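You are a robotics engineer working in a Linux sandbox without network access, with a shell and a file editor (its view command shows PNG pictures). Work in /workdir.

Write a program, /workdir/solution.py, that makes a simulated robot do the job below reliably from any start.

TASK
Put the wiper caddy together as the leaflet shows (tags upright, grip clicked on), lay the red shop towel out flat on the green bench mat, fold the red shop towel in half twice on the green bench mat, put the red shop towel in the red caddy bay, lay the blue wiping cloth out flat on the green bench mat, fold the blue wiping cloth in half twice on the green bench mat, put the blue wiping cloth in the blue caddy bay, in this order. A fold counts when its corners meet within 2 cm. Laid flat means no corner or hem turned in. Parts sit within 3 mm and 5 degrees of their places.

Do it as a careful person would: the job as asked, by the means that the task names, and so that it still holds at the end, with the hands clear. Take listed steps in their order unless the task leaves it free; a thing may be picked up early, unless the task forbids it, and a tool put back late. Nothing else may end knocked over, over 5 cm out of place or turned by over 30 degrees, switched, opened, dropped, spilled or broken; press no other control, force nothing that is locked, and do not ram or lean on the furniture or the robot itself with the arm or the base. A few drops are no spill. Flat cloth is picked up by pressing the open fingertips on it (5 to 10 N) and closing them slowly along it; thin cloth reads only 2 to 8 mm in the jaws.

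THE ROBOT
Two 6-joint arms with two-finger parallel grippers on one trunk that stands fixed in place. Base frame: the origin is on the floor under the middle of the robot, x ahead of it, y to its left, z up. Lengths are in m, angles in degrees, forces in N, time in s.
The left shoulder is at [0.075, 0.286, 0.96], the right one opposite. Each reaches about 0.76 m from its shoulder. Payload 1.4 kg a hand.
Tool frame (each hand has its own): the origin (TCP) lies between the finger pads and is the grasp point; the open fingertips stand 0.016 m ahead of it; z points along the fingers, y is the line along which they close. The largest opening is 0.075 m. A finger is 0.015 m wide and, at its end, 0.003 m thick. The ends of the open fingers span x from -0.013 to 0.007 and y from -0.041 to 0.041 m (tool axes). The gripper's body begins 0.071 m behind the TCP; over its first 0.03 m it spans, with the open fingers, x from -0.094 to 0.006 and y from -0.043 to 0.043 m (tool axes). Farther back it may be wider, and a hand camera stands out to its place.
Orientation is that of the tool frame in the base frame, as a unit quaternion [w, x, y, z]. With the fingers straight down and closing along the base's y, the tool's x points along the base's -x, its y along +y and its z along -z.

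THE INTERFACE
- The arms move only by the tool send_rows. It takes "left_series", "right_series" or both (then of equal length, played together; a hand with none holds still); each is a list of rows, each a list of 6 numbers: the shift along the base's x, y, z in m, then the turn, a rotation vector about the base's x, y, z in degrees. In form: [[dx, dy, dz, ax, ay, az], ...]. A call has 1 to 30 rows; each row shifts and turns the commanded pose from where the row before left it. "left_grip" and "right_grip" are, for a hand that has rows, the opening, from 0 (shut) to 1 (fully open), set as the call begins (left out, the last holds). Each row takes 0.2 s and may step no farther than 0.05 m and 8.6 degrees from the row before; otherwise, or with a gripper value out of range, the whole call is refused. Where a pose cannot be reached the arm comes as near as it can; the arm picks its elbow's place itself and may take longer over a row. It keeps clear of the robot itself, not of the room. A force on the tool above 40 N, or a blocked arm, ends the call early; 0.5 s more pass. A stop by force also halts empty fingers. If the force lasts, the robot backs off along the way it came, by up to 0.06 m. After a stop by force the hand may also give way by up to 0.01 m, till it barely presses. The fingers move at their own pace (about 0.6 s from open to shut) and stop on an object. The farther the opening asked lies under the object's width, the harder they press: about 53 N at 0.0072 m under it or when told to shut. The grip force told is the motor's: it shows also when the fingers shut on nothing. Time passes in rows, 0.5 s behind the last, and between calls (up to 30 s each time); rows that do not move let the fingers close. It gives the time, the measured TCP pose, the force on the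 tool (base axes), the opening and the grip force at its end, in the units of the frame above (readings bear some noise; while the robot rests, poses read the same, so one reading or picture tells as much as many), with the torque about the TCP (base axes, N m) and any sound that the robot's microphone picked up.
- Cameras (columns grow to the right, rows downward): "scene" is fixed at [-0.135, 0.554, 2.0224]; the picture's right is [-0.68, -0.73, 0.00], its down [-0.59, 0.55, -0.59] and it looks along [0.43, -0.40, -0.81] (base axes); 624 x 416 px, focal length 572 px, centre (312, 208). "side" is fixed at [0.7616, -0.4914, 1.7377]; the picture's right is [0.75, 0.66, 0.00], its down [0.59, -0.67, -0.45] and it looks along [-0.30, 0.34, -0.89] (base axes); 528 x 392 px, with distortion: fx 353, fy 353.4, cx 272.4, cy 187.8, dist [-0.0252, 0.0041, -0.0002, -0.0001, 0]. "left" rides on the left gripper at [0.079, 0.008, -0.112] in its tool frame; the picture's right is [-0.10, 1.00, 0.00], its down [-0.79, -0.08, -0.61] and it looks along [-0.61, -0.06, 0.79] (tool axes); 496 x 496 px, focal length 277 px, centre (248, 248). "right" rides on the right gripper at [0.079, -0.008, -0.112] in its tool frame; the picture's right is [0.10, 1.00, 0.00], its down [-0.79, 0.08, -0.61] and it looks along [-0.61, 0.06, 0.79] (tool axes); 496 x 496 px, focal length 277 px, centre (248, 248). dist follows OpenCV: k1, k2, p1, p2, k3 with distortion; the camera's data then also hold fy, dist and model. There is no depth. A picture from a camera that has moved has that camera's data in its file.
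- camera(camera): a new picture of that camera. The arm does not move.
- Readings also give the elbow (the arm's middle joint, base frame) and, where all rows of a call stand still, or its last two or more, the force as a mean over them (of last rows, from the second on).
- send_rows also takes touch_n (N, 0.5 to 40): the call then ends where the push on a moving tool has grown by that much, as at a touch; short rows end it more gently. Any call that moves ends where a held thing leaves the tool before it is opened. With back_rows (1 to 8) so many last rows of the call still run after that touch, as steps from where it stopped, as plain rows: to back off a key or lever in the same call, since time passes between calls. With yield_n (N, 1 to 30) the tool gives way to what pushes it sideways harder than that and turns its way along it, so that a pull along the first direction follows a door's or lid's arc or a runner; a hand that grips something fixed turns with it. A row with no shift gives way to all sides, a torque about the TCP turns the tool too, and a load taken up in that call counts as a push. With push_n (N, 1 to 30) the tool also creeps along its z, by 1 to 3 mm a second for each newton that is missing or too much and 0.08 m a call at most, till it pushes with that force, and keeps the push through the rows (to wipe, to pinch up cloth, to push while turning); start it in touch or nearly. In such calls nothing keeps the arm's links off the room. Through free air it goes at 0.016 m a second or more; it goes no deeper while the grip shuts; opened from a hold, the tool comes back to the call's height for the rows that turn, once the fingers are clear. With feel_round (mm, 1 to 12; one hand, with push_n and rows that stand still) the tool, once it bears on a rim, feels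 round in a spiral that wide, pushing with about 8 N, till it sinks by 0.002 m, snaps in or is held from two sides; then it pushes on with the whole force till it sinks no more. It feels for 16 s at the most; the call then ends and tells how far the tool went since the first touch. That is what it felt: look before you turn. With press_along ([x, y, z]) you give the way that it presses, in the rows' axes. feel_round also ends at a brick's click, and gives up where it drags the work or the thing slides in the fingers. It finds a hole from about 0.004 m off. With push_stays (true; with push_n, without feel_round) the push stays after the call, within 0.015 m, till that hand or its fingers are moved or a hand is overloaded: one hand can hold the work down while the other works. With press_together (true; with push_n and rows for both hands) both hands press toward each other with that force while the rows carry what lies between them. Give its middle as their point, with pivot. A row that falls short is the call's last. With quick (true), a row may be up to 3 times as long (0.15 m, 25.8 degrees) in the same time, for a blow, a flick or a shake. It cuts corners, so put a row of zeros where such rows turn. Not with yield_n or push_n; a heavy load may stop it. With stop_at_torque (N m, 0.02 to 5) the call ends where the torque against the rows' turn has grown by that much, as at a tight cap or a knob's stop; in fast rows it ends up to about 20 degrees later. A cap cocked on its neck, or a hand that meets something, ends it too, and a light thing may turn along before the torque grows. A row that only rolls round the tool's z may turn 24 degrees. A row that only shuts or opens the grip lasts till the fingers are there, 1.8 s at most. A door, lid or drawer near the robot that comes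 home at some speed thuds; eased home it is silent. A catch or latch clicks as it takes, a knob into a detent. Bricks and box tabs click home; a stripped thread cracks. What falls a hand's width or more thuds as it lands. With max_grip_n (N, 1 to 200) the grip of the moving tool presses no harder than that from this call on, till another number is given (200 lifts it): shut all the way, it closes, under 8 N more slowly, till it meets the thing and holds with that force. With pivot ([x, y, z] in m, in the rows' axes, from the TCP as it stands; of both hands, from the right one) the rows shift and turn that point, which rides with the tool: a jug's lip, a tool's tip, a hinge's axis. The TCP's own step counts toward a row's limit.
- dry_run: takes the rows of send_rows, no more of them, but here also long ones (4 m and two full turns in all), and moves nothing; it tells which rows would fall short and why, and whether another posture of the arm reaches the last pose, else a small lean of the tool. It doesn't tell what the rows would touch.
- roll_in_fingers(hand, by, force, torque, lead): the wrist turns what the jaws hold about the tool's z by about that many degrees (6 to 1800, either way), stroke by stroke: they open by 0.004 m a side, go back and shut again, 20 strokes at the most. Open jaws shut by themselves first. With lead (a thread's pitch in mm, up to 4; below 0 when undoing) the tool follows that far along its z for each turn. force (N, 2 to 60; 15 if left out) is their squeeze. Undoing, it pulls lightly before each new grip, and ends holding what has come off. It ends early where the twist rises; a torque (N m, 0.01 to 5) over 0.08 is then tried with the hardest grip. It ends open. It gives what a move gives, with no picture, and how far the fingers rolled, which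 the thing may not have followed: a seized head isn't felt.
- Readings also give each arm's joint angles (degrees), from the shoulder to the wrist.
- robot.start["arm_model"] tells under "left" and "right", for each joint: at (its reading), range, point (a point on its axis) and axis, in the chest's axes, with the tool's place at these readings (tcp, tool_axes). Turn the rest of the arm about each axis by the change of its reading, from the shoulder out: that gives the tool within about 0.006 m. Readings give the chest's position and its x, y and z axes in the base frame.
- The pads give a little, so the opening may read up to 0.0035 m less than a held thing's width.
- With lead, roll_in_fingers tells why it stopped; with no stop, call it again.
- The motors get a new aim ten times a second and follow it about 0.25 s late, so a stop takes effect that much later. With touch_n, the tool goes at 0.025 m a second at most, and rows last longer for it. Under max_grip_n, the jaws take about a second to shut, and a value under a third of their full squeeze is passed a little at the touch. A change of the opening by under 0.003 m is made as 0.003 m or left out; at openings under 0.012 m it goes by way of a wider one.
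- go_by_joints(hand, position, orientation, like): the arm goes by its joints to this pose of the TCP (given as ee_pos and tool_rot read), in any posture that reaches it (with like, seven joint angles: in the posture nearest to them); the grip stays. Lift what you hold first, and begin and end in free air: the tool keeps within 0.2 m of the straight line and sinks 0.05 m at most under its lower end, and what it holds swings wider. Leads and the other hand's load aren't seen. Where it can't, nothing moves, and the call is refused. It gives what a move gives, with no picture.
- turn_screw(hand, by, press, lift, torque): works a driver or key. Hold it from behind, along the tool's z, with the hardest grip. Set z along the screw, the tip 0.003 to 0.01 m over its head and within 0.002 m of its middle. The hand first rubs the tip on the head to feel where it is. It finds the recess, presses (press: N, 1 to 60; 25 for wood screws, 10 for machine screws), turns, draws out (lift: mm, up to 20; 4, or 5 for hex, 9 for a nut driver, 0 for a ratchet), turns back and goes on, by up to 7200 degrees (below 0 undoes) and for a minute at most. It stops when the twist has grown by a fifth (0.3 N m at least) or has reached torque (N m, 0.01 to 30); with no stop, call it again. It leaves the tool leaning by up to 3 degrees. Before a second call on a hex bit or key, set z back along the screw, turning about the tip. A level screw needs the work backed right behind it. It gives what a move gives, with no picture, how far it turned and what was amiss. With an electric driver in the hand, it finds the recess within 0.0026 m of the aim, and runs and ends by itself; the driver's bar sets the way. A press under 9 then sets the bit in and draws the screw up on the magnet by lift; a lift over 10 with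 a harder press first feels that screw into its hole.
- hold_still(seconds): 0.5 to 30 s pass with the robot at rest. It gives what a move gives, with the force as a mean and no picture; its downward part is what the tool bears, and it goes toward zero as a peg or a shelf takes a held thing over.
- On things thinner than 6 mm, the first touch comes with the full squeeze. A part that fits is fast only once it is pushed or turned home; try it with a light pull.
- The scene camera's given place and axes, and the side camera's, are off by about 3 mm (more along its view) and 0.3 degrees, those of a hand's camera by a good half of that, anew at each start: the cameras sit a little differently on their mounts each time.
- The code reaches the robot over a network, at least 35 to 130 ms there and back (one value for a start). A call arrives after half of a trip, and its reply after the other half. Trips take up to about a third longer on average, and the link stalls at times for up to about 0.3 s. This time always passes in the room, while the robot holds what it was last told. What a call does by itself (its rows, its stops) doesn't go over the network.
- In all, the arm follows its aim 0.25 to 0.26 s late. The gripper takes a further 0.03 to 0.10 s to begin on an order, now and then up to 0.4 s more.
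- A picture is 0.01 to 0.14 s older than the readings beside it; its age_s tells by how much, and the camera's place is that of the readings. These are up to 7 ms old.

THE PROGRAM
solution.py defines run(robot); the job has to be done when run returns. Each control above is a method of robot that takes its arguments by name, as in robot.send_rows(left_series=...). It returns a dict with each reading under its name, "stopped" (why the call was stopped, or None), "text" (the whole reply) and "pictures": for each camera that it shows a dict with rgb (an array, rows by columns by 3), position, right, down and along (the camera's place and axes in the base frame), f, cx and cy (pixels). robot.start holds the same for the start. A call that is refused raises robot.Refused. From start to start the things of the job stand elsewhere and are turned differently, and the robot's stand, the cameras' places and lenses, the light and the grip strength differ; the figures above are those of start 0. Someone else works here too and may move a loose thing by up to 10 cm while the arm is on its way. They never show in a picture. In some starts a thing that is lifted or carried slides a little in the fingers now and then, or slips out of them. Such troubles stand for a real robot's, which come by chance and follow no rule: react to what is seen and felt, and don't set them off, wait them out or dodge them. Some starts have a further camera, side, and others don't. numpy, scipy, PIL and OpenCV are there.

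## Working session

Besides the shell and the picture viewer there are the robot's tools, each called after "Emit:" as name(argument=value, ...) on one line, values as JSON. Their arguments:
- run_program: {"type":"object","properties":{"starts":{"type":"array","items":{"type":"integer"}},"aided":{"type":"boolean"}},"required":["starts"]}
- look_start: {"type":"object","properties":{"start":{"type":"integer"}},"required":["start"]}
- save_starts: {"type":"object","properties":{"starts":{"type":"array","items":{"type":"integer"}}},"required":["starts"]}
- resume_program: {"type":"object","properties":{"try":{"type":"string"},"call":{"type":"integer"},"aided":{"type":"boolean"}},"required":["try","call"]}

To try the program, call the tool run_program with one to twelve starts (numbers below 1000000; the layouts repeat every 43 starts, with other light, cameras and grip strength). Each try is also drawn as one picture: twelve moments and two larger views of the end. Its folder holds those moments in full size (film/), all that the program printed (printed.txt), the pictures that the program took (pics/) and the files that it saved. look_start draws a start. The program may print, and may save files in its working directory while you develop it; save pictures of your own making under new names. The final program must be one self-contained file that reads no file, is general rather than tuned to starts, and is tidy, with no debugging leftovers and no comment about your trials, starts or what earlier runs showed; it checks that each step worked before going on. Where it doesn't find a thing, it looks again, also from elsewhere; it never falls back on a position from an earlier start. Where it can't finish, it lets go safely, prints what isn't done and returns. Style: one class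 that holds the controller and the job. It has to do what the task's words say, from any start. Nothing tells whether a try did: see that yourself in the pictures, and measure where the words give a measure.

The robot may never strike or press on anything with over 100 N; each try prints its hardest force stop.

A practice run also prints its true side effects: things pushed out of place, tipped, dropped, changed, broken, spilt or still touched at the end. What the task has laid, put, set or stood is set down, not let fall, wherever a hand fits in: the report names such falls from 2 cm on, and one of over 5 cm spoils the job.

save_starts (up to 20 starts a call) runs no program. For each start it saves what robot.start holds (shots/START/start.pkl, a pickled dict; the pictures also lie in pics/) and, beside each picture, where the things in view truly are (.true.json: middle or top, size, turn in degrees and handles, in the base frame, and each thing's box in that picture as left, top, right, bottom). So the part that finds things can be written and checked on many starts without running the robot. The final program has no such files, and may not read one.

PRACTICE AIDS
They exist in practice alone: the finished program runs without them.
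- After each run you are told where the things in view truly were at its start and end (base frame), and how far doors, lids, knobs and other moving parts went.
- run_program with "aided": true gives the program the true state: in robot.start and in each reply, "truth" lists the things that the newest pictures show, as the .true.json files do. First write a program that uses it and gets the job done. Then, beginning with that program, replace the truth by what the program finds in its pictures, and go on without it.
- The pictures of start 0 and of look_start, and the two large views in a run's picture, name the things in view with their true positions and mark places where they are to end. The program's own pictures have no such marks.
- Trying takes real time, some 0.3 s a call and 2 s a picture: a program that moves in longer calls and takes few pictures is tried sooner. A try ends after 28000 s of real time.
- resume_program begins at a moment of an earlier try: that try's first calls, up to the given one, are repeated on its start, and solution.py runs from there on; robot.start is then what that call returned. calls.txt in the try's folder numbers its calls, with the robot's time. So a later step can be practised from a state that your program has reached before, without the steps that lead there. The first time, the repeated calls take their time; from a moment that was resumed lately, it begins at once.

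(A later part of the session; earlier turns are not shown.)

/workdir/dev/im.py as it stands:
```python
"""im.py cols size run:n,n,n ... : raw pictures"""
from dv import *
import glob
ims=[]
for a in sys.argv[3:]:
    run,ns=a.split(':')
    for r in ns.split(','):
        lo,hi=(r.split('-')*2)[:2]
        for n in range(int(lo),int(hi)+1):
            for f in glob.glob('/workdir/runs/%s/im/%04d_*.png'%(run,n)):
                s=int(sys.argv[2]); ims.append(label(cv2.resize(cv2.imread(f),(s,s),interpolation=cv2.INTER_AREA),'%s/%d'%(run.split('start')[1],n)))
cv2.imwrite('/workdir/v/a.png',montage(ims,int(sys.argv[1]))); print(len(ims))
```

Emit:
run_program(starts=[142,145,148,151], aided=true)

```text
start 142: the program ran to its end; ended at 329 s after 192 calls; force stops 0; side effects: none; picture: runs/049_start142/film.png
truly, at the start (base frame, m): divider middle [0.371, -0.51, 0.788], turned 1.0 degrees; red tag middle [0.523, -0.524, 0.781], turned 0.0 degrees; blue tag middle [0.722, -0.489, 0.781], turned 23.0 degrees; carry grip middle [0.62, -0.061, 0.753], turned 115.0 degrees; red shop towel middle [0.372, 0.242, 0.757], its own corners [[0.409, 0.259, 0.741], [0.454, 0.201, 0.743], [0.275, 0.244, 0.741], [0.325, 0.312, 0.741]], 24% lying open; green bench mat top [0.425, -0.05, 0.742], turned -90.0 degrees; red caddy bay top [0.368, -0.355, 0.744], turned -90.0 degrees; blue wiping cloth middle [0.59, 0.275, 0.763], its own corners [[0.53, 0.265, 0.741], [0.567, 0.183, 0.741], [0.581, 0.192, 0.761], [0.611, 0.396, 0.741]], 22% lying open; blue caddy bay top [0.562, -0.355, 0.744], turned -90.0 degrees; divider stand middle [0.371, -0.51, 0.753], turned 1.0 degrees; first tag stand middle [0.523, -0.524, 0.753], turned 0.0 degrees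; wiper caddy middle [0.465, -0.351, 0.765], turned -90.0 degrees; return spring middle [0.435, -0.903, 0.746], turned -90.0 degrees
truly, at the end (base frame, m): divider middle [0.464, -0.356, 0.786], turned -90.0 degrees; red tag middle [0.523, -0.524, 0.781], turned 0.0 degrees; blue tag middle [0.565, -0.253, 0.779], turned 0.0 degrees; carry grip middle [0.464, -0.356, 0.827], turned 90.0 degrees; red shop towel middle [0.372, 0.242, 0.757], its own corners [[0.409, 0.259, 0.741], [0.454, 0.201, 0.743], [0.275, 0.244, 0.741], [0.325, 0.312, 0.741]], 24% lying open; green bench mat top [0.425, -0.05, 0.742], turned -90.0 degrees; red caddy bay top [0.368, -0.355, 0.744], turned -90.0 degrees; blue wiping cloth middle [0.59, 0.275, 0.763], its own corners [[0.53, 0.265, 0.741], [0.567, 0.183, 0.741], [0.581, 0.192, 0.761], [0.611, 0.396, 0.741]], 22% lying open; blue caddy bay top [0.562, -0.355, 0.744], turned -90.0 degrees; divider stand middle [0.37, -0.509, 0.753], turned 1.0 degrees; wiper caddy middle [0.465, -0.351, 0.765], turned -90.0 degrees; first tag stand middle [0.523, -0.524, 0.753], turned 0.0 degrees; orange lead middle [0.48, 0.725, 0.743]

start 145: the program ran to its end; ended at 348 s after 201 calls; force stops 0; side effects: none; picture: runs/049_start145/film.png
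truly, at the start (base frame, m): divider middle [0.347, -0.5, 0.788], turned -6.0 degrees; red tag middle [0.522, -0.461, 0.781], turned -8.0 degrees; blue tag middle [0.747, -0.422, 0.781], turned -24.0 degrees; carry grip middle [0.632, -0.074, 0.753], turned -98.0 degrees; red shop towel middle [0.388, 0.307, 0.761], its own corners [[0.415, 0.32, 0.741], [0.474, 0.269, 0.751], [0.316, 0.315, 0.741], [0.346, 0.376, 0.742]], 25% lying open; green bench mat top [0.425, 0.0, 0.742], turned -90.0 degrees; red caddy bay top [0.368, -0.305, 0.744], turned -90.0 degrees; blue wiping cloth middle [0.578, 0.328, 0.762], its own corners [[0.511, 0.318, 0.741], [0.573, 0.254, 0.744], [0.602, 0.239, 0.741], [0.564, 0.438, 0.741]], 21% lying open; blue caddy bay top [0.562, -0.305, 0.744], turned -90.0 degrees; divider stand middle [0.347, -0.5, 0.753], turned -6.0 degrees; wiper caddy middle [0.465, -0.301, 0.765], turned -90.0 degrees; first tag stand middle [0.522, -0.461, 0.753], turned -8.0 degrees
truly, at the end (base frame, m): divider middle [0.465, -0.304, 0.786], turned 90.0 degrees; red tag middle [0.522, -0.461, 0.781], turned -8.0 degrees; blue tag middle [0.747, -0.422, 0.781], turned -24.0 degrees; carry grip middle [0.458, -0.035, 0.755], turned 45.0 degrees; red shop towel middle [0.388, 0.307, 0.761], its own corners [[0.415, 0.32, 0.741], [0.474, 0.269, 0.751], [0.316, 0.315, 0.741], [0.346, 0.376, 0.742]], 25% lying open; green bench mat top [0.425, 0.0, 0.742], turned -90.0 degrees; red caddy bay top [0.368, -0.305, 0.744], turned -90.0 degrees; blue wiping cloth middle [0.578, 0.328, 0.762], its own corners [[0.511, 0.318, 0.741], [0.573, 0.254, 0.744], [0.602, 0.239, 0.741], [0.564, 0.438, 0.741]], 21% lying open; blue caddy bay top [0.562, -0.305, 0.744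], turned -90.0 degrees; divider stand middle [0.347, -0.498, 0.753], turned -5.0 degrees; wiper caddy middle [0.465, -0.301, 0.765], turned -90.0 degrees; first tag stand middle [0.522, -0.461, 0.753], turned -8.0 degrees

start 148: the program ran to its end; ended at 339 s after 188 calls; force stops 0; side effects: none; picture: runs/049_start148/film.png
truly, at the start (base frame, m): divider middle [0.359, -0.495, 0.788], turned -15.0 degrees; red tag middle [0.511, -0.503, 0.781], turned 9.0 degrees; blue tag middle [0.621, -0.5, 0.781], turned -18.0 degrees; carry grip middle [0.723, -0.252, 0.753], turned 149.0 degrees; red shop towel middle [0.368, 0.379, 0.76], its own corners [[0.397, 0.371, 0.741], [0.423, 0.304, 0.751], [0.291, 0.421, 0.741], [0.366, 0.458, 0.741]], 23% lying open; green bench mat top [0.425, 0.0, 0.742], turned -90.0 degrees; red caddy bay top [0.368, -0.305, 0.744], turned -90.0 degrees; blue wiping cloth middle [0.607, 0.29, 0.761], its own corners [[0.536, 0.251, 0.741], [0.594, 0.199, 0.741], [0.589, 0.2, 0.749], [0.591, 0.415, 0.741]], 25% lying open; blue caddy bay top [0.562, -0.305, 0.744], turned -90.0 degrees; divider stand middle [0.359, -0.495, 0.753], turned -15.0 degrees; first tag stand middle [0.511, -0.503, 0.753], turned 9.0 degrees; wiper caddy middle [0.465, -0.301, 0.765], turned -90.0 degrees
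truly, at the end (base frame, m): divider middle [0.464, -0.306, 0.786], turned -90.0 degrees; red tag middle [0.511, -0.503, 0.781], turned 9.0 degrees; blue tag middle [0.621, -0.5, 0.781], turned -18.0 degrees; carry grip middle [0.464, -0.306, 0.827], turned 90.0 degrees; red shop towel middle [0.368, 0.379, 0.76], its own corners [[0.397, 0.371, 0.741], [0.423, 0.304, 0.751], [0.291, 0.421, 0.741], [0.366, 0.458, 0.741]], 23% lying open; green bench mat top [0.425, 0.0, 0.742], turned -90.0 degrees; red caddy bay top [0.368, -0.305, 0.744], turned -90.0 degrees; blue wiping cloth middle [0.607, 0.29, 0.761], its own corners [[0.536, 0.251, 0.741], [0.594, 0.199, 0.741], [0.589, 0.2, 0.749], [0.591, 0.415, 0.741]], 25% lying open; blue caddy bay top [0.562, -0.305, 0.744], turned -90.0 degrees; divider stand middle [0.359, -0.494, 0.753], turned -15.0 degrees; wiper caddy middle [0.465, -0.301, 0.765], turned -90.0 degrees; first tag stand middle [0.511, -0.503, 0.753], turned 9.0 degrees; second tag stand middle [0.621, -0.5, 0.753], turned -18.0 degrees

start 151: the program ran to its end; ended at 352 s after 176 calls; force stops 0; side effects: none; picture: runs/049_start151/film.png
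truly, at the start (base frame, m): divider middle [0.363, -0.529, 0.788], turned -9.0 degrees; red tag middle [0.525, -0.547, 0.781], turned 6.0 degrees; blue tag middle [0.638, -0.542, 0.781], turned -36.0 degrees; carry grip middle [0.583, -0.148, 0.755], turned 73.0 degrees; red shop towel middle [0.353, 0.245, 0.756], its own corners [[0.402, 0.268, 0.741], [0.449, 0.199, 0.748], [0.276, 0.266, 0.741], [0.313, 0.334, 0.743]], 28% lying open; green bench mat top [0.425, -0.05, 0.742], turned -90.0 degrees; red caddy bay top [0.368, -0.355, 0.744], turned -90.0 degrees; blue wiping cloth middle [0.586, 0.285, 0.758], its own corners [[0.508, 0.271, 0.741], [0.557, 0.195, 0.741], [0.564, 0.18, 0.741], [0.6, 0.416, 0.741]], 27% lying open; blue caddy bay top [0.562, -0.355, 0.744], turned -90.0 degrees; divider stand middle [0.363, -0.529, 0.753], turned -9.0 degrees; wiper caddy middle [0.465, -0.351, 0.765], turned -90.0 degrees; first tag stand middle [0.525, -0.547, 0.753], turned 6.0 degrees
truly, at the end (base frame, m): divider middle [0.465, -0.356, 0.786], turned -90.0 degrees; red tag middle [0.525, -0.547, 0.781], turned 6.0 degrees; blue tag middle [0.638, -0.542, 0.781], turned -36.0 degrees; carry grip middle [0.411, -0.07, 0.754], turned -117.0 degrees; red shop towel middle [0.353, 0.245, 0.756], its own corners [[0.402, 0.268, 0.741], [0.449, 0.199, 0.748], [0.276, 0.266, 0.741], [0.313, 0.334, 0.743]], 28% lying open; green bench mat top [0.425, -0.05, 0.742], turned -90.0 degrees; red caddy bay top [0.368, -0.355, 0.744], turned -90.0 degrees; blue wiping cloth middle [0.586, 0.285, 0.758], its own corners [[0.508, 0.271, 0.741], [0.557, 0.195, 0.741], [0.564, 0.18, 0.741], [0.6, 0.416, 0.741]], 27% lying open; blue caddy bay top [0.562, -0.355,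 0.744], turned -90.0 degrees; divider stand middle [0.363, -0.527, 0.753], turned -10.0 degrees; wiper caddy middle [0.465, -0.351, 0.765], turned -90.0 degrees; first tag stand middle [0.525, -0.547, 0.753], turned 6.0 degrees; orange lead middle [0.48, 0.725, 0.743]
```

```bash
cd /workdir; grep -h WALL runs/048_start141/dev.txt runs/049_start142/dev.txt; for s in 048_start141 048_start150 048_start143 049_start142 049_start145 049_start148 049_start151; do echo == $s; sed -n '/DROP/,$p' runs/$s/dev.txt | grep -E "DROP|INSPECT|RESCUE|SETDOWN|HANDOVER|ANEW|SEAT|DONE|ERR|LATE|CRASH|INHAND|SLIDE|STOP" | sed -E 's/ +/ /g; s/array//g' | cut -c1-135 | head -22; done
```

```text
WALL 1798110727.9554493
WALL 1798111429.2854602
== 048_start141
DROP divider (0.1, -0.1)
INSPECT divider 0.24 [-0.145 -0.42 0.005] 161 [0.3, 0.38, 0.34, 0.38] true [ 0.108 -0.061 0.004] yaw 63.0 tilt 90
INSPECT divider 0.21 [ 0.101 -0.05 0.009] 87 [0.76, 0.46, 0.41, 0.42] true [ 0.108 -0.061 0.004] yaw 63.0 tilt 90
RESCUE right divider [10. -3. 0. 73.] 0.075
SETDOWN divider 0 0 [ 1. -10. 0. 10.]
INSPECT divider 0.14 [-0.008 -0.035 0.007] 33 [0.68, 0.7, 0.56, 0.35] true [ 0.001 -0.031 0.004] yaw 1.0 tilt 90
RESCUE left divider [ 3. -15. 0. 10.] 0.075
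INSPECT divider 0.18 [ 0.013 -0.022 0.008] 13 [0.25, 0.28, 0.28, 0.51] true [ 0.004 -0.082 0.004] yaw 7.0 tilt 90
INSPECT divider 0.25 [-0.129 -0.417 0.005] 176 [0.27, 0.42, 0.31, 0.36] true [ 0.004 -0.082 0.004] yaw 7.0 tilt 90
INSPECT divider 0.2 [ 0.269 -0.047 0.006] 70 [0.26, 0.31, 0.58, 0.4] true [ 0.004 -0.082 0.004] yaw 7.0 tilt 90
RESCUE right divider [ -5. -45. 0. 84.] 0.022000000000000002
INSPECT divider 0.23 [ 0.277 -0.034 0.007] 55 [0.33, 0.35, 0.29, 0.42] true [ 0.004 -0.082 0.004] yaw 7.0 tilt 90
INSPECT divider 0.26 [-0.128 -0.424 0.006] 163 [0.29, 0.4, 0.35, 0.38] true [ 0.004 -0.082 0.004] yaw 7.0 tilt 90
INSPECT divider 0.19 [ 0.268 -0.042 0.007] 109 [0.27, 0.3, 0.61, 0.39] true [ 0.004 -0.082 0.004] yaw 7.0 tilt 90
RESCUE right divider [ -5. -45. 0. 84.] 0.022000000000000002
LATE
== 048_start150
DROP divider (0.0, -0.05)
INSPECT divider 0.16 [-0.054 -0.185 0.005] 116 [0.27, 0.33, 0.35, 0.36] true [-0.025 -0.021 0.004] yaw 37.0 tilt 90
INSPECT divider 0.2 [ 0.299 -0.245 0.006] 158 [0.27, 0.39, 0.41, 0.45] true [-0.025 -0.021 0.004] yaw 37.0 tilt 90
INSPECT divider 0.23 [-0.15 -0.452 0.005] 169 [0.25, 0.34, 0.28, 0.28] true [-0.025 -0.021 0.004] yaw 37.0 tilt 90
INSPECT divider 0.23 [ 0.312 -0.239 0.005] 158 [0.26, 0.29, 0.32, 0.35] true [-0.025 -0.021 0.004] yaw 37.0 tilt 90
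INSPECT divider 0.26 [ 0.401 -0.31 0.006] 7 [0.25, 0.27, 0.29, 0.41] true [-0.025 -0.021 0.004] yaw 37.0 tilt 90
INSPECT divider 0.15 [-0.037 -0.01 0.009] 57 [0.72, 0.73, 0.58, 0.45] true [-0.025 -0.021 0.004] yaw 37.0 tilt 90
RESCUE right divider [ 5. -9. 0. 28.] 0.075
SETDOWN divider 0 -20 [ 5. 9. -0. 150.]
INSPECT divider 0.16 [-0.016 -0.045 0.008] 162 [0.69, 0.71, 0.52, 0.34] true [-0.002 -0.032 0.004] yaw 160.0 tilt 90
RESCUE left divider [ -3. -15. 0. -11.] 0.075
HANDOVER 0.0433280295352394 [-37. -16. 0. 15.]
INHAND divider [0.34, 0.41] (([ 2.8, -0.2, 5.1]), ([-0.2, 2.4, -0.5])) (([ 5.2, 0.2, 12.7]), ([ 0.2, -13.1, -0.7]))
150 fly 40r 18s t=370 | r [53.2, -79.6, 61.3] e[23.0, 9.3, 71.3] F[-1.1, 0.3, 2.8] op 4.5/55 | l [-17.4, 67.5, 213.6] e[-0.5, 1.4, 1.1]
INHAND divider [0.2, 0.33] (([3.2, 2. , 1.4]), ([-0.6, -0.3, 0.9])) (([-33.8, 0.5, -13.5]), ([-1. , 25.7, -0.9]))
168 fly 36r 16s t=400 | r [49.0, -80.2, 67.5] e[8.1, 3.3, 75.4] F[-5.1, -4.4, 21.4] op 4.8/56 | l [-17.6, 66.9, 212.7] e[-0.7, 0.7, 0.2
INHAND divider [0.12, 0.23] (([-5.6, 0.3, -4.2]), ([0.3, 0.2, 0.2])) (([44.7, 0.6, 6.7]), ([ -0.1, -34.8, 0. ]))
LATE
174 let_go 1r 1s t=413 | r [-6.9, -80.2, 25.2] e[-6.8, -1.2, 4.5] F[0.4, 0.8, -0.3] op 24.5/0 STOP stopped in row 1 (right hand): the f
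== 048_start143
DROP red tag (0.2, -0.17)
INSPECT red tag 0.19 [ 0.203 -0.109 0.005] 94 [0.46, 0.3, 0.32, 0.26] true [ 0.241 -0.113 0.002] yaw -6.0 tilt 90
SLIDE red tag 40 0 [-0.241 0.082 -0. ]
INSPECT red tag 0.11 [ 0.213 -0.086 0.006] 175 [0.59, 0.37, 0.29, 0.3] true [ 0.219 -0.103 0.002] yaw -6.0 tilt 90
SLIDE red tag 30 0 [-0.22 0.072 -0. ]
INSPECT red tag 0.13 [ 0.168 -0.077 0.006] 47 [0.63, 0.5, 0.32, 0.3] true [ 0.195 -0.089 0.002] yaw 0.0 tilt 90
SLIDE red tag 30 0 [-0.196 0.058 -0. ]
INSPECT red tag 0.24 [ 0.149 -0.083 0.007] 91 [0.63, 0.49, 0.31, 0.34] true [ 0.195 -0.088 0.002] yaw 0.0 tilt 90
SLIDE red tag 30 0 [-0.196 0.058 -0. ]
INSPECT red tag 0.23 [ 0.149 -0.082 0.008] 92 [0.64, 0.61, 0.3, 0.34] true [ 0.195 -0.088 0.002] yaw 0.0 tilt 90
SLIDE red tag 30 0 [-0.196 0.057 -0. ]
INSPECT red tag 0.22 [ 0.15 -0.081 0.008] 92 [0.64, 0.47, 0.3, 0.35] true [ 0.195 -0.087 0.002] yaw 0.0 tilt 90
SLIDE red tag 30 0 [-0.196 0.056 -0. ]
INSPECT red tag 0.24 [ 0.149 -0.08 0.007] 91 [0.63, 0.49, 0.33, 0.34] true [ 0.195 -0.086 0.002] yaw 0.0 tilt 90
SLIDE red tag 30 0 [-0.196 0.056 -0. ]
INSPECT red tag 0.22 [ 0.15 -0.08 0.008] 92 [0.63, 0.49, 0.31, 0.36] true [ 0.195 -0.085 0.002] yaw 0.0 tilt 90
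SLIDE red tag 30 0 [-0.196 0.054 -0. ]
INSPECT red tag 0.26 [ 0.149 -0.079 0.008] 90 [0.64, 0.51, 0.33, 0.33] true [ 0.196 -0.085 0.002] yaw 0.0 tilt 90
SLIDE red tag 30 0 [-0.196 0.054 -0. ]
INSPECT red tag 0.23 [ 0.15 -0.079 0.008] 90 [0.63, 0.5, 0.31, 0.36] true [ 0.195 -0.084 0.002] yaw 0.0 tilt 90
SLIDE red tag 30 0 [-0.196 0.053 -0. ]
INSPECT red tag 0.24 [ 0.151 -0.078 0.008] 90 [0.57, 0.52, 0.31, 0.35] true [ 0.196 -0.083 0.002] yaw -1.0 tilt 90
== 049_start142
DROP grip (-0.08, -0.05)
INSPECT grip 0.36 [-0.074 -0.058 0.001] 12 [0.61, 0.36] true [-0.074 -0.055 0.013] yaw 12.0 tilt 74
RESCUE right grip [-12. -2. 0. 12.] 0.047
SETDOWN grip 0 -30 [ 10. -6. 0. 150.]
INSPECT grip 0.42 [ 0. -0.031 0.002] 150 [0.68, 0.4] true [ 0.003 -0.028 0.013] yaw 150.0 tilt 74
RESCUE left grip [-18. 5. 0. -29.] 0.047
HANDOVER 0.00010070942901256597 [-56. -6. 0. 3.]
INHAND grip [0.65, 0.65] (([ 0.9, 0.3, -4.4]), ([-0.5, 0.8, -0.8])) (([ 0.9, 0.3, -4.4]), ([-0.6, 0.8, -0.9]))
SEAT grip 0.75 [-0.5 -0.9 -0.8] [ 0.1 -0. -0.1]
DONE grip 272.5
INSPECT blue tag 0.59 [ 0.298 -0.437 0.006] 21 [0.12, 0.32, 0.23, 0.38] true [ 0.297 -0.439 0.041] yaw 23.0 tilt 0
ANEW 30
SEAT blue tag 0.53 [-1.2 -0.1 -5.3] [-0.9 0.6 0.5]
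DONE blue tag 323.6
== 049_start145
DROP grip (-0.08, -0.05)
INSPECT grip 0.41 [-0.074 -0.1 -0.002] 7 [0.41, 0.7] true [-0.075 -0.101 0.015] yaw 8.0 tilt 180
RESCUE right grip [-18. -2. 0. 8.] 0.047
SETDOWN grip 50 60 [-35. -60. 0. 60.]
INSPECT grip 0.59 [-0.007 -0.017 0.003] 87 [0.52, 0.71] true [-0.024 -0.015 0.02 ] yaw 78.0 tilt 93
RESCUE right grip [ -1. -18. 0. 87.] 0.047
SETDOWN grip 50 60 [-35. -61. 0. 60.]
126 fly 16r 3s t=212 | r [-4.5, 9.3, 148.6] e[-5.7, 5.0, 117.4] F[0.3, -0.1, 0.7] op 0.0/44 STOP stopped in row 5 (right hand): the hel
INSPECT grip 0.58 [-0.008 -0.02 0.002] 92 [0.52, 0.73] true [-0.006 -0.02 0.015] yaw 92.0 tilt 180
RESCUE right grip [ 1. -18. 0. 92.] 0.047
SETDOWN grip 50 60 [-35. -60. 0. 60.]
145 fly 16r 2s t=248 | r [-6.4, 6.6, 151.0] e[-7.4, 2.1, 119.4] F[-0.4, -1.5, -1.5] op 0.0/42 STOP stopped in row 7 (right hand): the h
INSPECT grip 0.57 [0.037 0.019 0.001] 62 [0.47, 0.7] true [0.038 0.019 0.015] yaw 62.0 tilt 180
RESCUE right grip [ 1. -20. 0. 64.] 0.047
SETDOWN grip 50 50 [-35. -61. 0. 57.]
INSPECT grip 0.61 [-0.009 -0.019 0.003] 79 [0.45, 0.72] true [-0.006 -0.02 0.015] yaw 79.0 tilt 180
RESCUE right grip [ -4. -18. 0. 79.] 0.047
SETDOWN grip 50 60 [-35. -61. 0. 60.]
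INSPECT grip 0.61 [-0.007 -0.02 0.003] 83 [0.48, 0.72] true [-0.004 -0.02 0.015] yaw 83.0 tilt 180
RESCUE right grip [ -2. -18. 0. 83.] 0.047
SETDOWN grip 50 60 [-35. -60. 0. 60.]
190 fly 15r 6s t=330 | r [3.5, 3.3, 34.9] e[0.3, 0.2, 0.9] F[-0.2, -1.4, 0.1] op 0.0/44 STOP stopped in row 15 (right hand): the held t
== 049_start148
DROP grip (0.12, -0.3)
INSPECT grip 0.28 [ 0.118 -0.606 -0.001] 0 [0.25, 0.23] true [ 0.102 -0.352 0.017] yaw 146.0 tilt 180
INSPECT grip 0.45 [ 0.104 -0.352 0.001] 146 [0.41, 0.71] true [ 0.102 -0.352 0.017] yaw 146.0 tilt 180
RESCUE right grip [-23. -3. 0. -31.] 0.047
SETDOWN grip 50 40 [-39. -58. 0. 51.]
INSPECT grip 0.45 [ 0.006 -0.034 0.003] 40 [0.55, 0.35] true [ 0.006 -0.034 0.014] yaw -140.0 tilt 90
RESCUE right grip [ -6. -12. 0. 41.] 0.047
SETDOWN grip 0 -30 [ 13. -2. 0. 151.]
INSPECT grip 0.4 [-0.002 -0.031 0.003] 149 [0.53, 0.36] true [ 0.001 -0.03 0.013] yaw -30.0 tilt 74
RESCUE right grip [-10. 6. 0. 150.] 0.047
SETDOWN grip 0 0 [12. -0. 0. -0.]
INSPECT grip 0.37 [ 0.001 -0.021 0. ] 178 [0.58, 0.37] true [ 0.001 -0.023 0.013] yaw 179.0 tilt 74
RESCUE left grip [-18. 0. 0. -1.] 0.047
HANDOVER -9.434741349403572e-05 [-56. 0. 0. 0.]
INHAND grip [0.66, 0.66] (([-1.1, -0.3, -3.6]), ([-0.4, 1.4, -0.5])) (([-1.1, -0.3, -3.7]), ([-0.5, 1.3, -0.5]))
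SEAT grip 0.74 [ 0.1 -1.4 -2. ] [ 0.2 0. -0.2]
DONE grip 333.9
LATE
== 049_start151
DROP grip (-0.05, -0.3)
INSPECT grip 0.24 [ 0.071 -0.606 -0. ] -180 [0.26, 0.23] true [-0.076 -0.346 0.017] yaw -88.0 tilt 180
INSPECT grip 0.26 [ 0.11 -0.606 -0.001] 0 [0.25, 0.23] true [-0.076 -0.346 0.017] yaw -88.0 tilt 180
INSPECT grip 0.29 [ 0.113 -0.606 -0. ] 1 [0.28, 0.27] true [-0.076 -0.346 0.017] yaw -88.0 tilt 180
INSPECT grip 0.25 [ 0.11 -0.606 -0.001] 0 [0.24, 0.21] true [-0.076 -0.346 0.017] yaw -88.0 tilt 180
INSPECT grip 0.25 [ 0.014 -0.606 -0. ] 180 [0.26, 0.22] true [-0.076 -0.346 0.017] yaw -88.0 tilt 180
INSPECT grip 0.14 [ 0.143 -0.642 -0.001] 92 [0.19, 0.19] true [-0.076 -0.346 0.017] yaw -88.0 tilt 180
INSPECT grip 0.26 [ 0.059 -0.606 -0. ] 0 [0.23, 0.23] true [-0.076 -0.346 0.017] yaw -88.0 tilt 180
INSPECT grip 0.65 [-0.078 -0.345 0.005] 92 [0.44, 0.68] true [-0.076 -0.346 0.017] yaw -88.0 tilt 180
RESCUE right grip [-1. 18. 0. 92.] 0.047
SETDOWN grip 15 50 [-44. -53. 0. 50.]
LATE
```

```bash
cd /workdir; sed -n '/RESCUE left/,$p' runs/048_start150/dev.txt | grep -v look | sed -E 's/ +/ /g; s/array//g' | cut -c1-230 | head -42; cd dev; python3 im.py 4 372 048_start150:120-135
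```

```text
RESCUE left divider [ -3. -15. 0. -11.] 0.075
119 fly 18r 4s t=317 | l [55.2, -37.8, 60.6] e[-0.4, 1.2, 0.1] F[-4.0, 3.1, 0.2] op 75.0/0 {'max_grip_n': 200} 
120 take_fallen 3r 2s t=318 | l [62.0, -43.1, 36.6] e[1.2, -1.3, 1.4] F[3.1, -2.5, -1.1] op 75.0/0 
121 press 4r 2s t=320 | l [63.4, -43.7, 24.9] e[2.3, -4.7, 9.3] F[0.4, -0.7, 2.1] op 75.0/0 
122 take_fallen 1r 2s t=321 | l [63.1, -43.7, 24.7] e[2.1, -4.7, 9.0] F[-1.0, 1.0, 1.7] op 60.6/55 
123 hand_over 12r 4s t=324 | l [48.0, 3.7, 43.0] e[4.2, -3.3, 0.8] F[1.1, -0.2, -0.2] op 60.6/54 
REPORT 124 divider true [294. 54. -11.] yaw 86 tilt 49 caddy [0. 0.]
125 fly 14r 4s t=328 | r [-12.2, -81.3, 89.4] e[4.2, -3.1, 3.3] F[-1.1, 0.6, 0.8] op 33.1/0 
126 hand_over 6r 2s t=329 | r [-15.8, -42.8, 57.5] e[1.2, -3.6, 3.4] F[-0.5, 0.0, 1.0] op 33.1/0 
HANDOVER 0.0433280295352394 [-37. -16. 0. 15.]
REPORT 127 divider true [294. 55. -11.] yaw 86 tilt 49 caddy [0. 0.]
128 hand_over 1r 2s t=330 | r [-15.8, -42.2, 57.7] e[1.2, -3.0, 3.6] F[-1.0, 0.4, 0.0] op 4.5/55 
129 hand_over 1r 2s t=331 | l [48.4, 0.9, 47.1] e[4.5, -6.0, 5.0] F[1.0, -1.2, 0.4] op 74.9/0 
130 hand_over 4r 2s t=333 | l [28.5, 39.4, 84.9] e[0.4, -3.0, -3.5] F[0.5, -0.9, -1.2] op 75.0/0 
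131 park 12r 5s t=336 | l [-173.9, 433.4, 250.4] e[-1.3, -0.7, 0.3] F[-0.9, -0.8, -0.6] op 75.0/0 
132 fly 22r 10s t=341 | r [43.5, -73.0, 97.5] e[3.6, -2.9, 6.4] F[1.7, 1.4, -1.2] op 4.5/55 | l [-18.0, 66.7, 214.5] e[-1.1, 0.8, 1.5] F[-0.6, 0.7, 0.8] op 75.0/0 
135 park 15r 7s t=345 | l [-173.3, 431.8, 249.3] e[-1.3, -1.5, -0.9] F[-1.6, -1.0, -0.4] op 75.0/0 
INHAND divider [0.34, 0.41] (([ 2.8, -0.2, 5.1]), ([-0.2, 2.4, -0.5])) (([ 5.2, 0.2, 12.7]), ([ 0.2, -13.1, -0.7]))
136 fly 17r 7s t=350 | r [42.4, -296.3, 129.5] e[1.4, 0.1, 1.3] F[0.3, 0.4, -0.5] op 4.5/54 
REPORT 138 divider true [ 2. 0. 43.] yaw -1 tilt 11 caddy [0. 0.] belief [ 2.9 -1.9 71.9] [-0.2 -0.7 -0.2]
139 fit_in 1r 2s t=350 | r [41.8, -301.9, 120.1] e[1.2, -2.3, 0.4] F[-0.8, 0.3, -0.7] op 4.5/55 
140 move_on 2r 2s t=352 | r [41.6, -298.2, 114.8] e[2.2, -2.0, 1.5] F[0.0, 0.0, -0.1] op 4.5/55 
REPORT 141 divider true [-3. 1. 30.] yaw 0 tilt 15 caddy [0. 0.] belief [-3. -1.3 58.1] [-0.4 3.5 -0.1]
142 move_on 12r 5s t=355 | r [39.9, -300.5, 107.4] e[1.9, -5.1, 19.7] F[0.5, 1.8, 8.7] op 4.5/54 
REPORT 143 divider true [-4. 3. 23.] yaw 0 tilt 15 caddy [0. 0.] belief [-4.6 0.4 50.7] [-0.3 2.8 0.3]
REPORT 144 divider true [-4. 3. 23.] yaw 0 tilt 15 caddy [0. 0.] belief [-4.6 0.4 50.7] [-0.3 2.8 0.3]
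145 fit_in 5r 4s t=356 | r [40.9, -301.8, 119.6] e[0.5, -3.3, -3.3] F[1.2, 1.4, -0.7] op 4.5/55 
146 fly 15r 8s t=360 | r [-94.7, -256.7, 314.2] e[2.1, -2.8, -1.8] F[0.6, 0.8, -0.4] op 4.5/55 
150 fly 40r 18s t=370 | r [53.2, -79.6, 61.3] e[23.0, 9.3, 71.3] F[-1.1, 0.3, 2.8] op 4.5/55 | l [-17.4, 67.5, 213.6] e[-0.5, 1.4, 1.1] F[0.0, -0.2, -1.1] op 75.0/0 STOP stopped in row 20 (right hand): the force on the tool passed
 >> ['stopped in row 20 (right hand): the force on the tool passed its limit at 45 N (the readings are from after the stop); the commanded pose is now the measured one']
153 park 15r 6s t=374 | l [-172.7, 432.3, 250.8] e[-0.8, -1.0, 0.6] F[-1.1, -1.2, -0.9] op 75.0/0 
INHAND divider [0.2, 0.33] (([3.2, 2. , 1.4]), ([-0.6, -0.3, 0.9])) (([-33.8, 0.5, -13.5]), ([-1. , 25.7, -0.9]))
154 fly 21r 11s t=380 | r [39.4, -301.4, 137.1] e[-0.8, -2.0, -9.3] F[1.9, 1.5, -0.3] op 4.5/55 
REPORT 156 divider true [-17. 2. 57.] yaw 1 tilt 34 caddy [0. 0.] belief [ 0.8 2.1 61.1] [ 1.5 -1. 0.7]
157 fit_in 1r 2s t=381 | r [38.3, -304.3, 128.5] e[-1.9, -3.8, -9.6] F[-2.8, -1.3, -0.7] op 4.5/55 
158 move_on 2r 2s t=382 | r [38.9, -298.6, 131.1] e[-2.9, -3.0, -10.5] F[-1.9, -2.0, -0.5] op 4.5/55 
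REPORT 159 divider true [-18. 3. 54.] yaw -1 tilt 39 caddy [0. 0.] belief [-2.8 1.4 55.9] [ 0.2 3.8 -0.3]
160 move_on 12r 5s t=385 | r [42.3, -300.1, 127.3] e[-0.1, -3.5, 8.9] F[0.9, 2.4, 7.4] op 4.5/55 
REPORT 161 divider true [-18. -1. 50.] yaw 1 tilt 38 caddy [0. 0.] belief [-2.7 -3.1 51.9] [-0.5 2.5 1.7]
REPORT 162 divider true [-18. -1. 50.] yaw 1 tilt 38 caddy [0. 0.] belief [-2.7 -3.1 51.9] [-0.5 2.5 1.7]
163 fit_in 3r 3s t=386 | r [35.7, -303.1, 128.5] e[-4.5, -2.4, -13.0] F[0.0, -0.8, -0.3] op 4.5/55 
164 fly 16r 5s t=390 | r [-99.5, -257.5, 306.5] e[-2.7, -3.5, -9.6] F[0.7, -0.4, 0.4] op 4.5/55 
4
```

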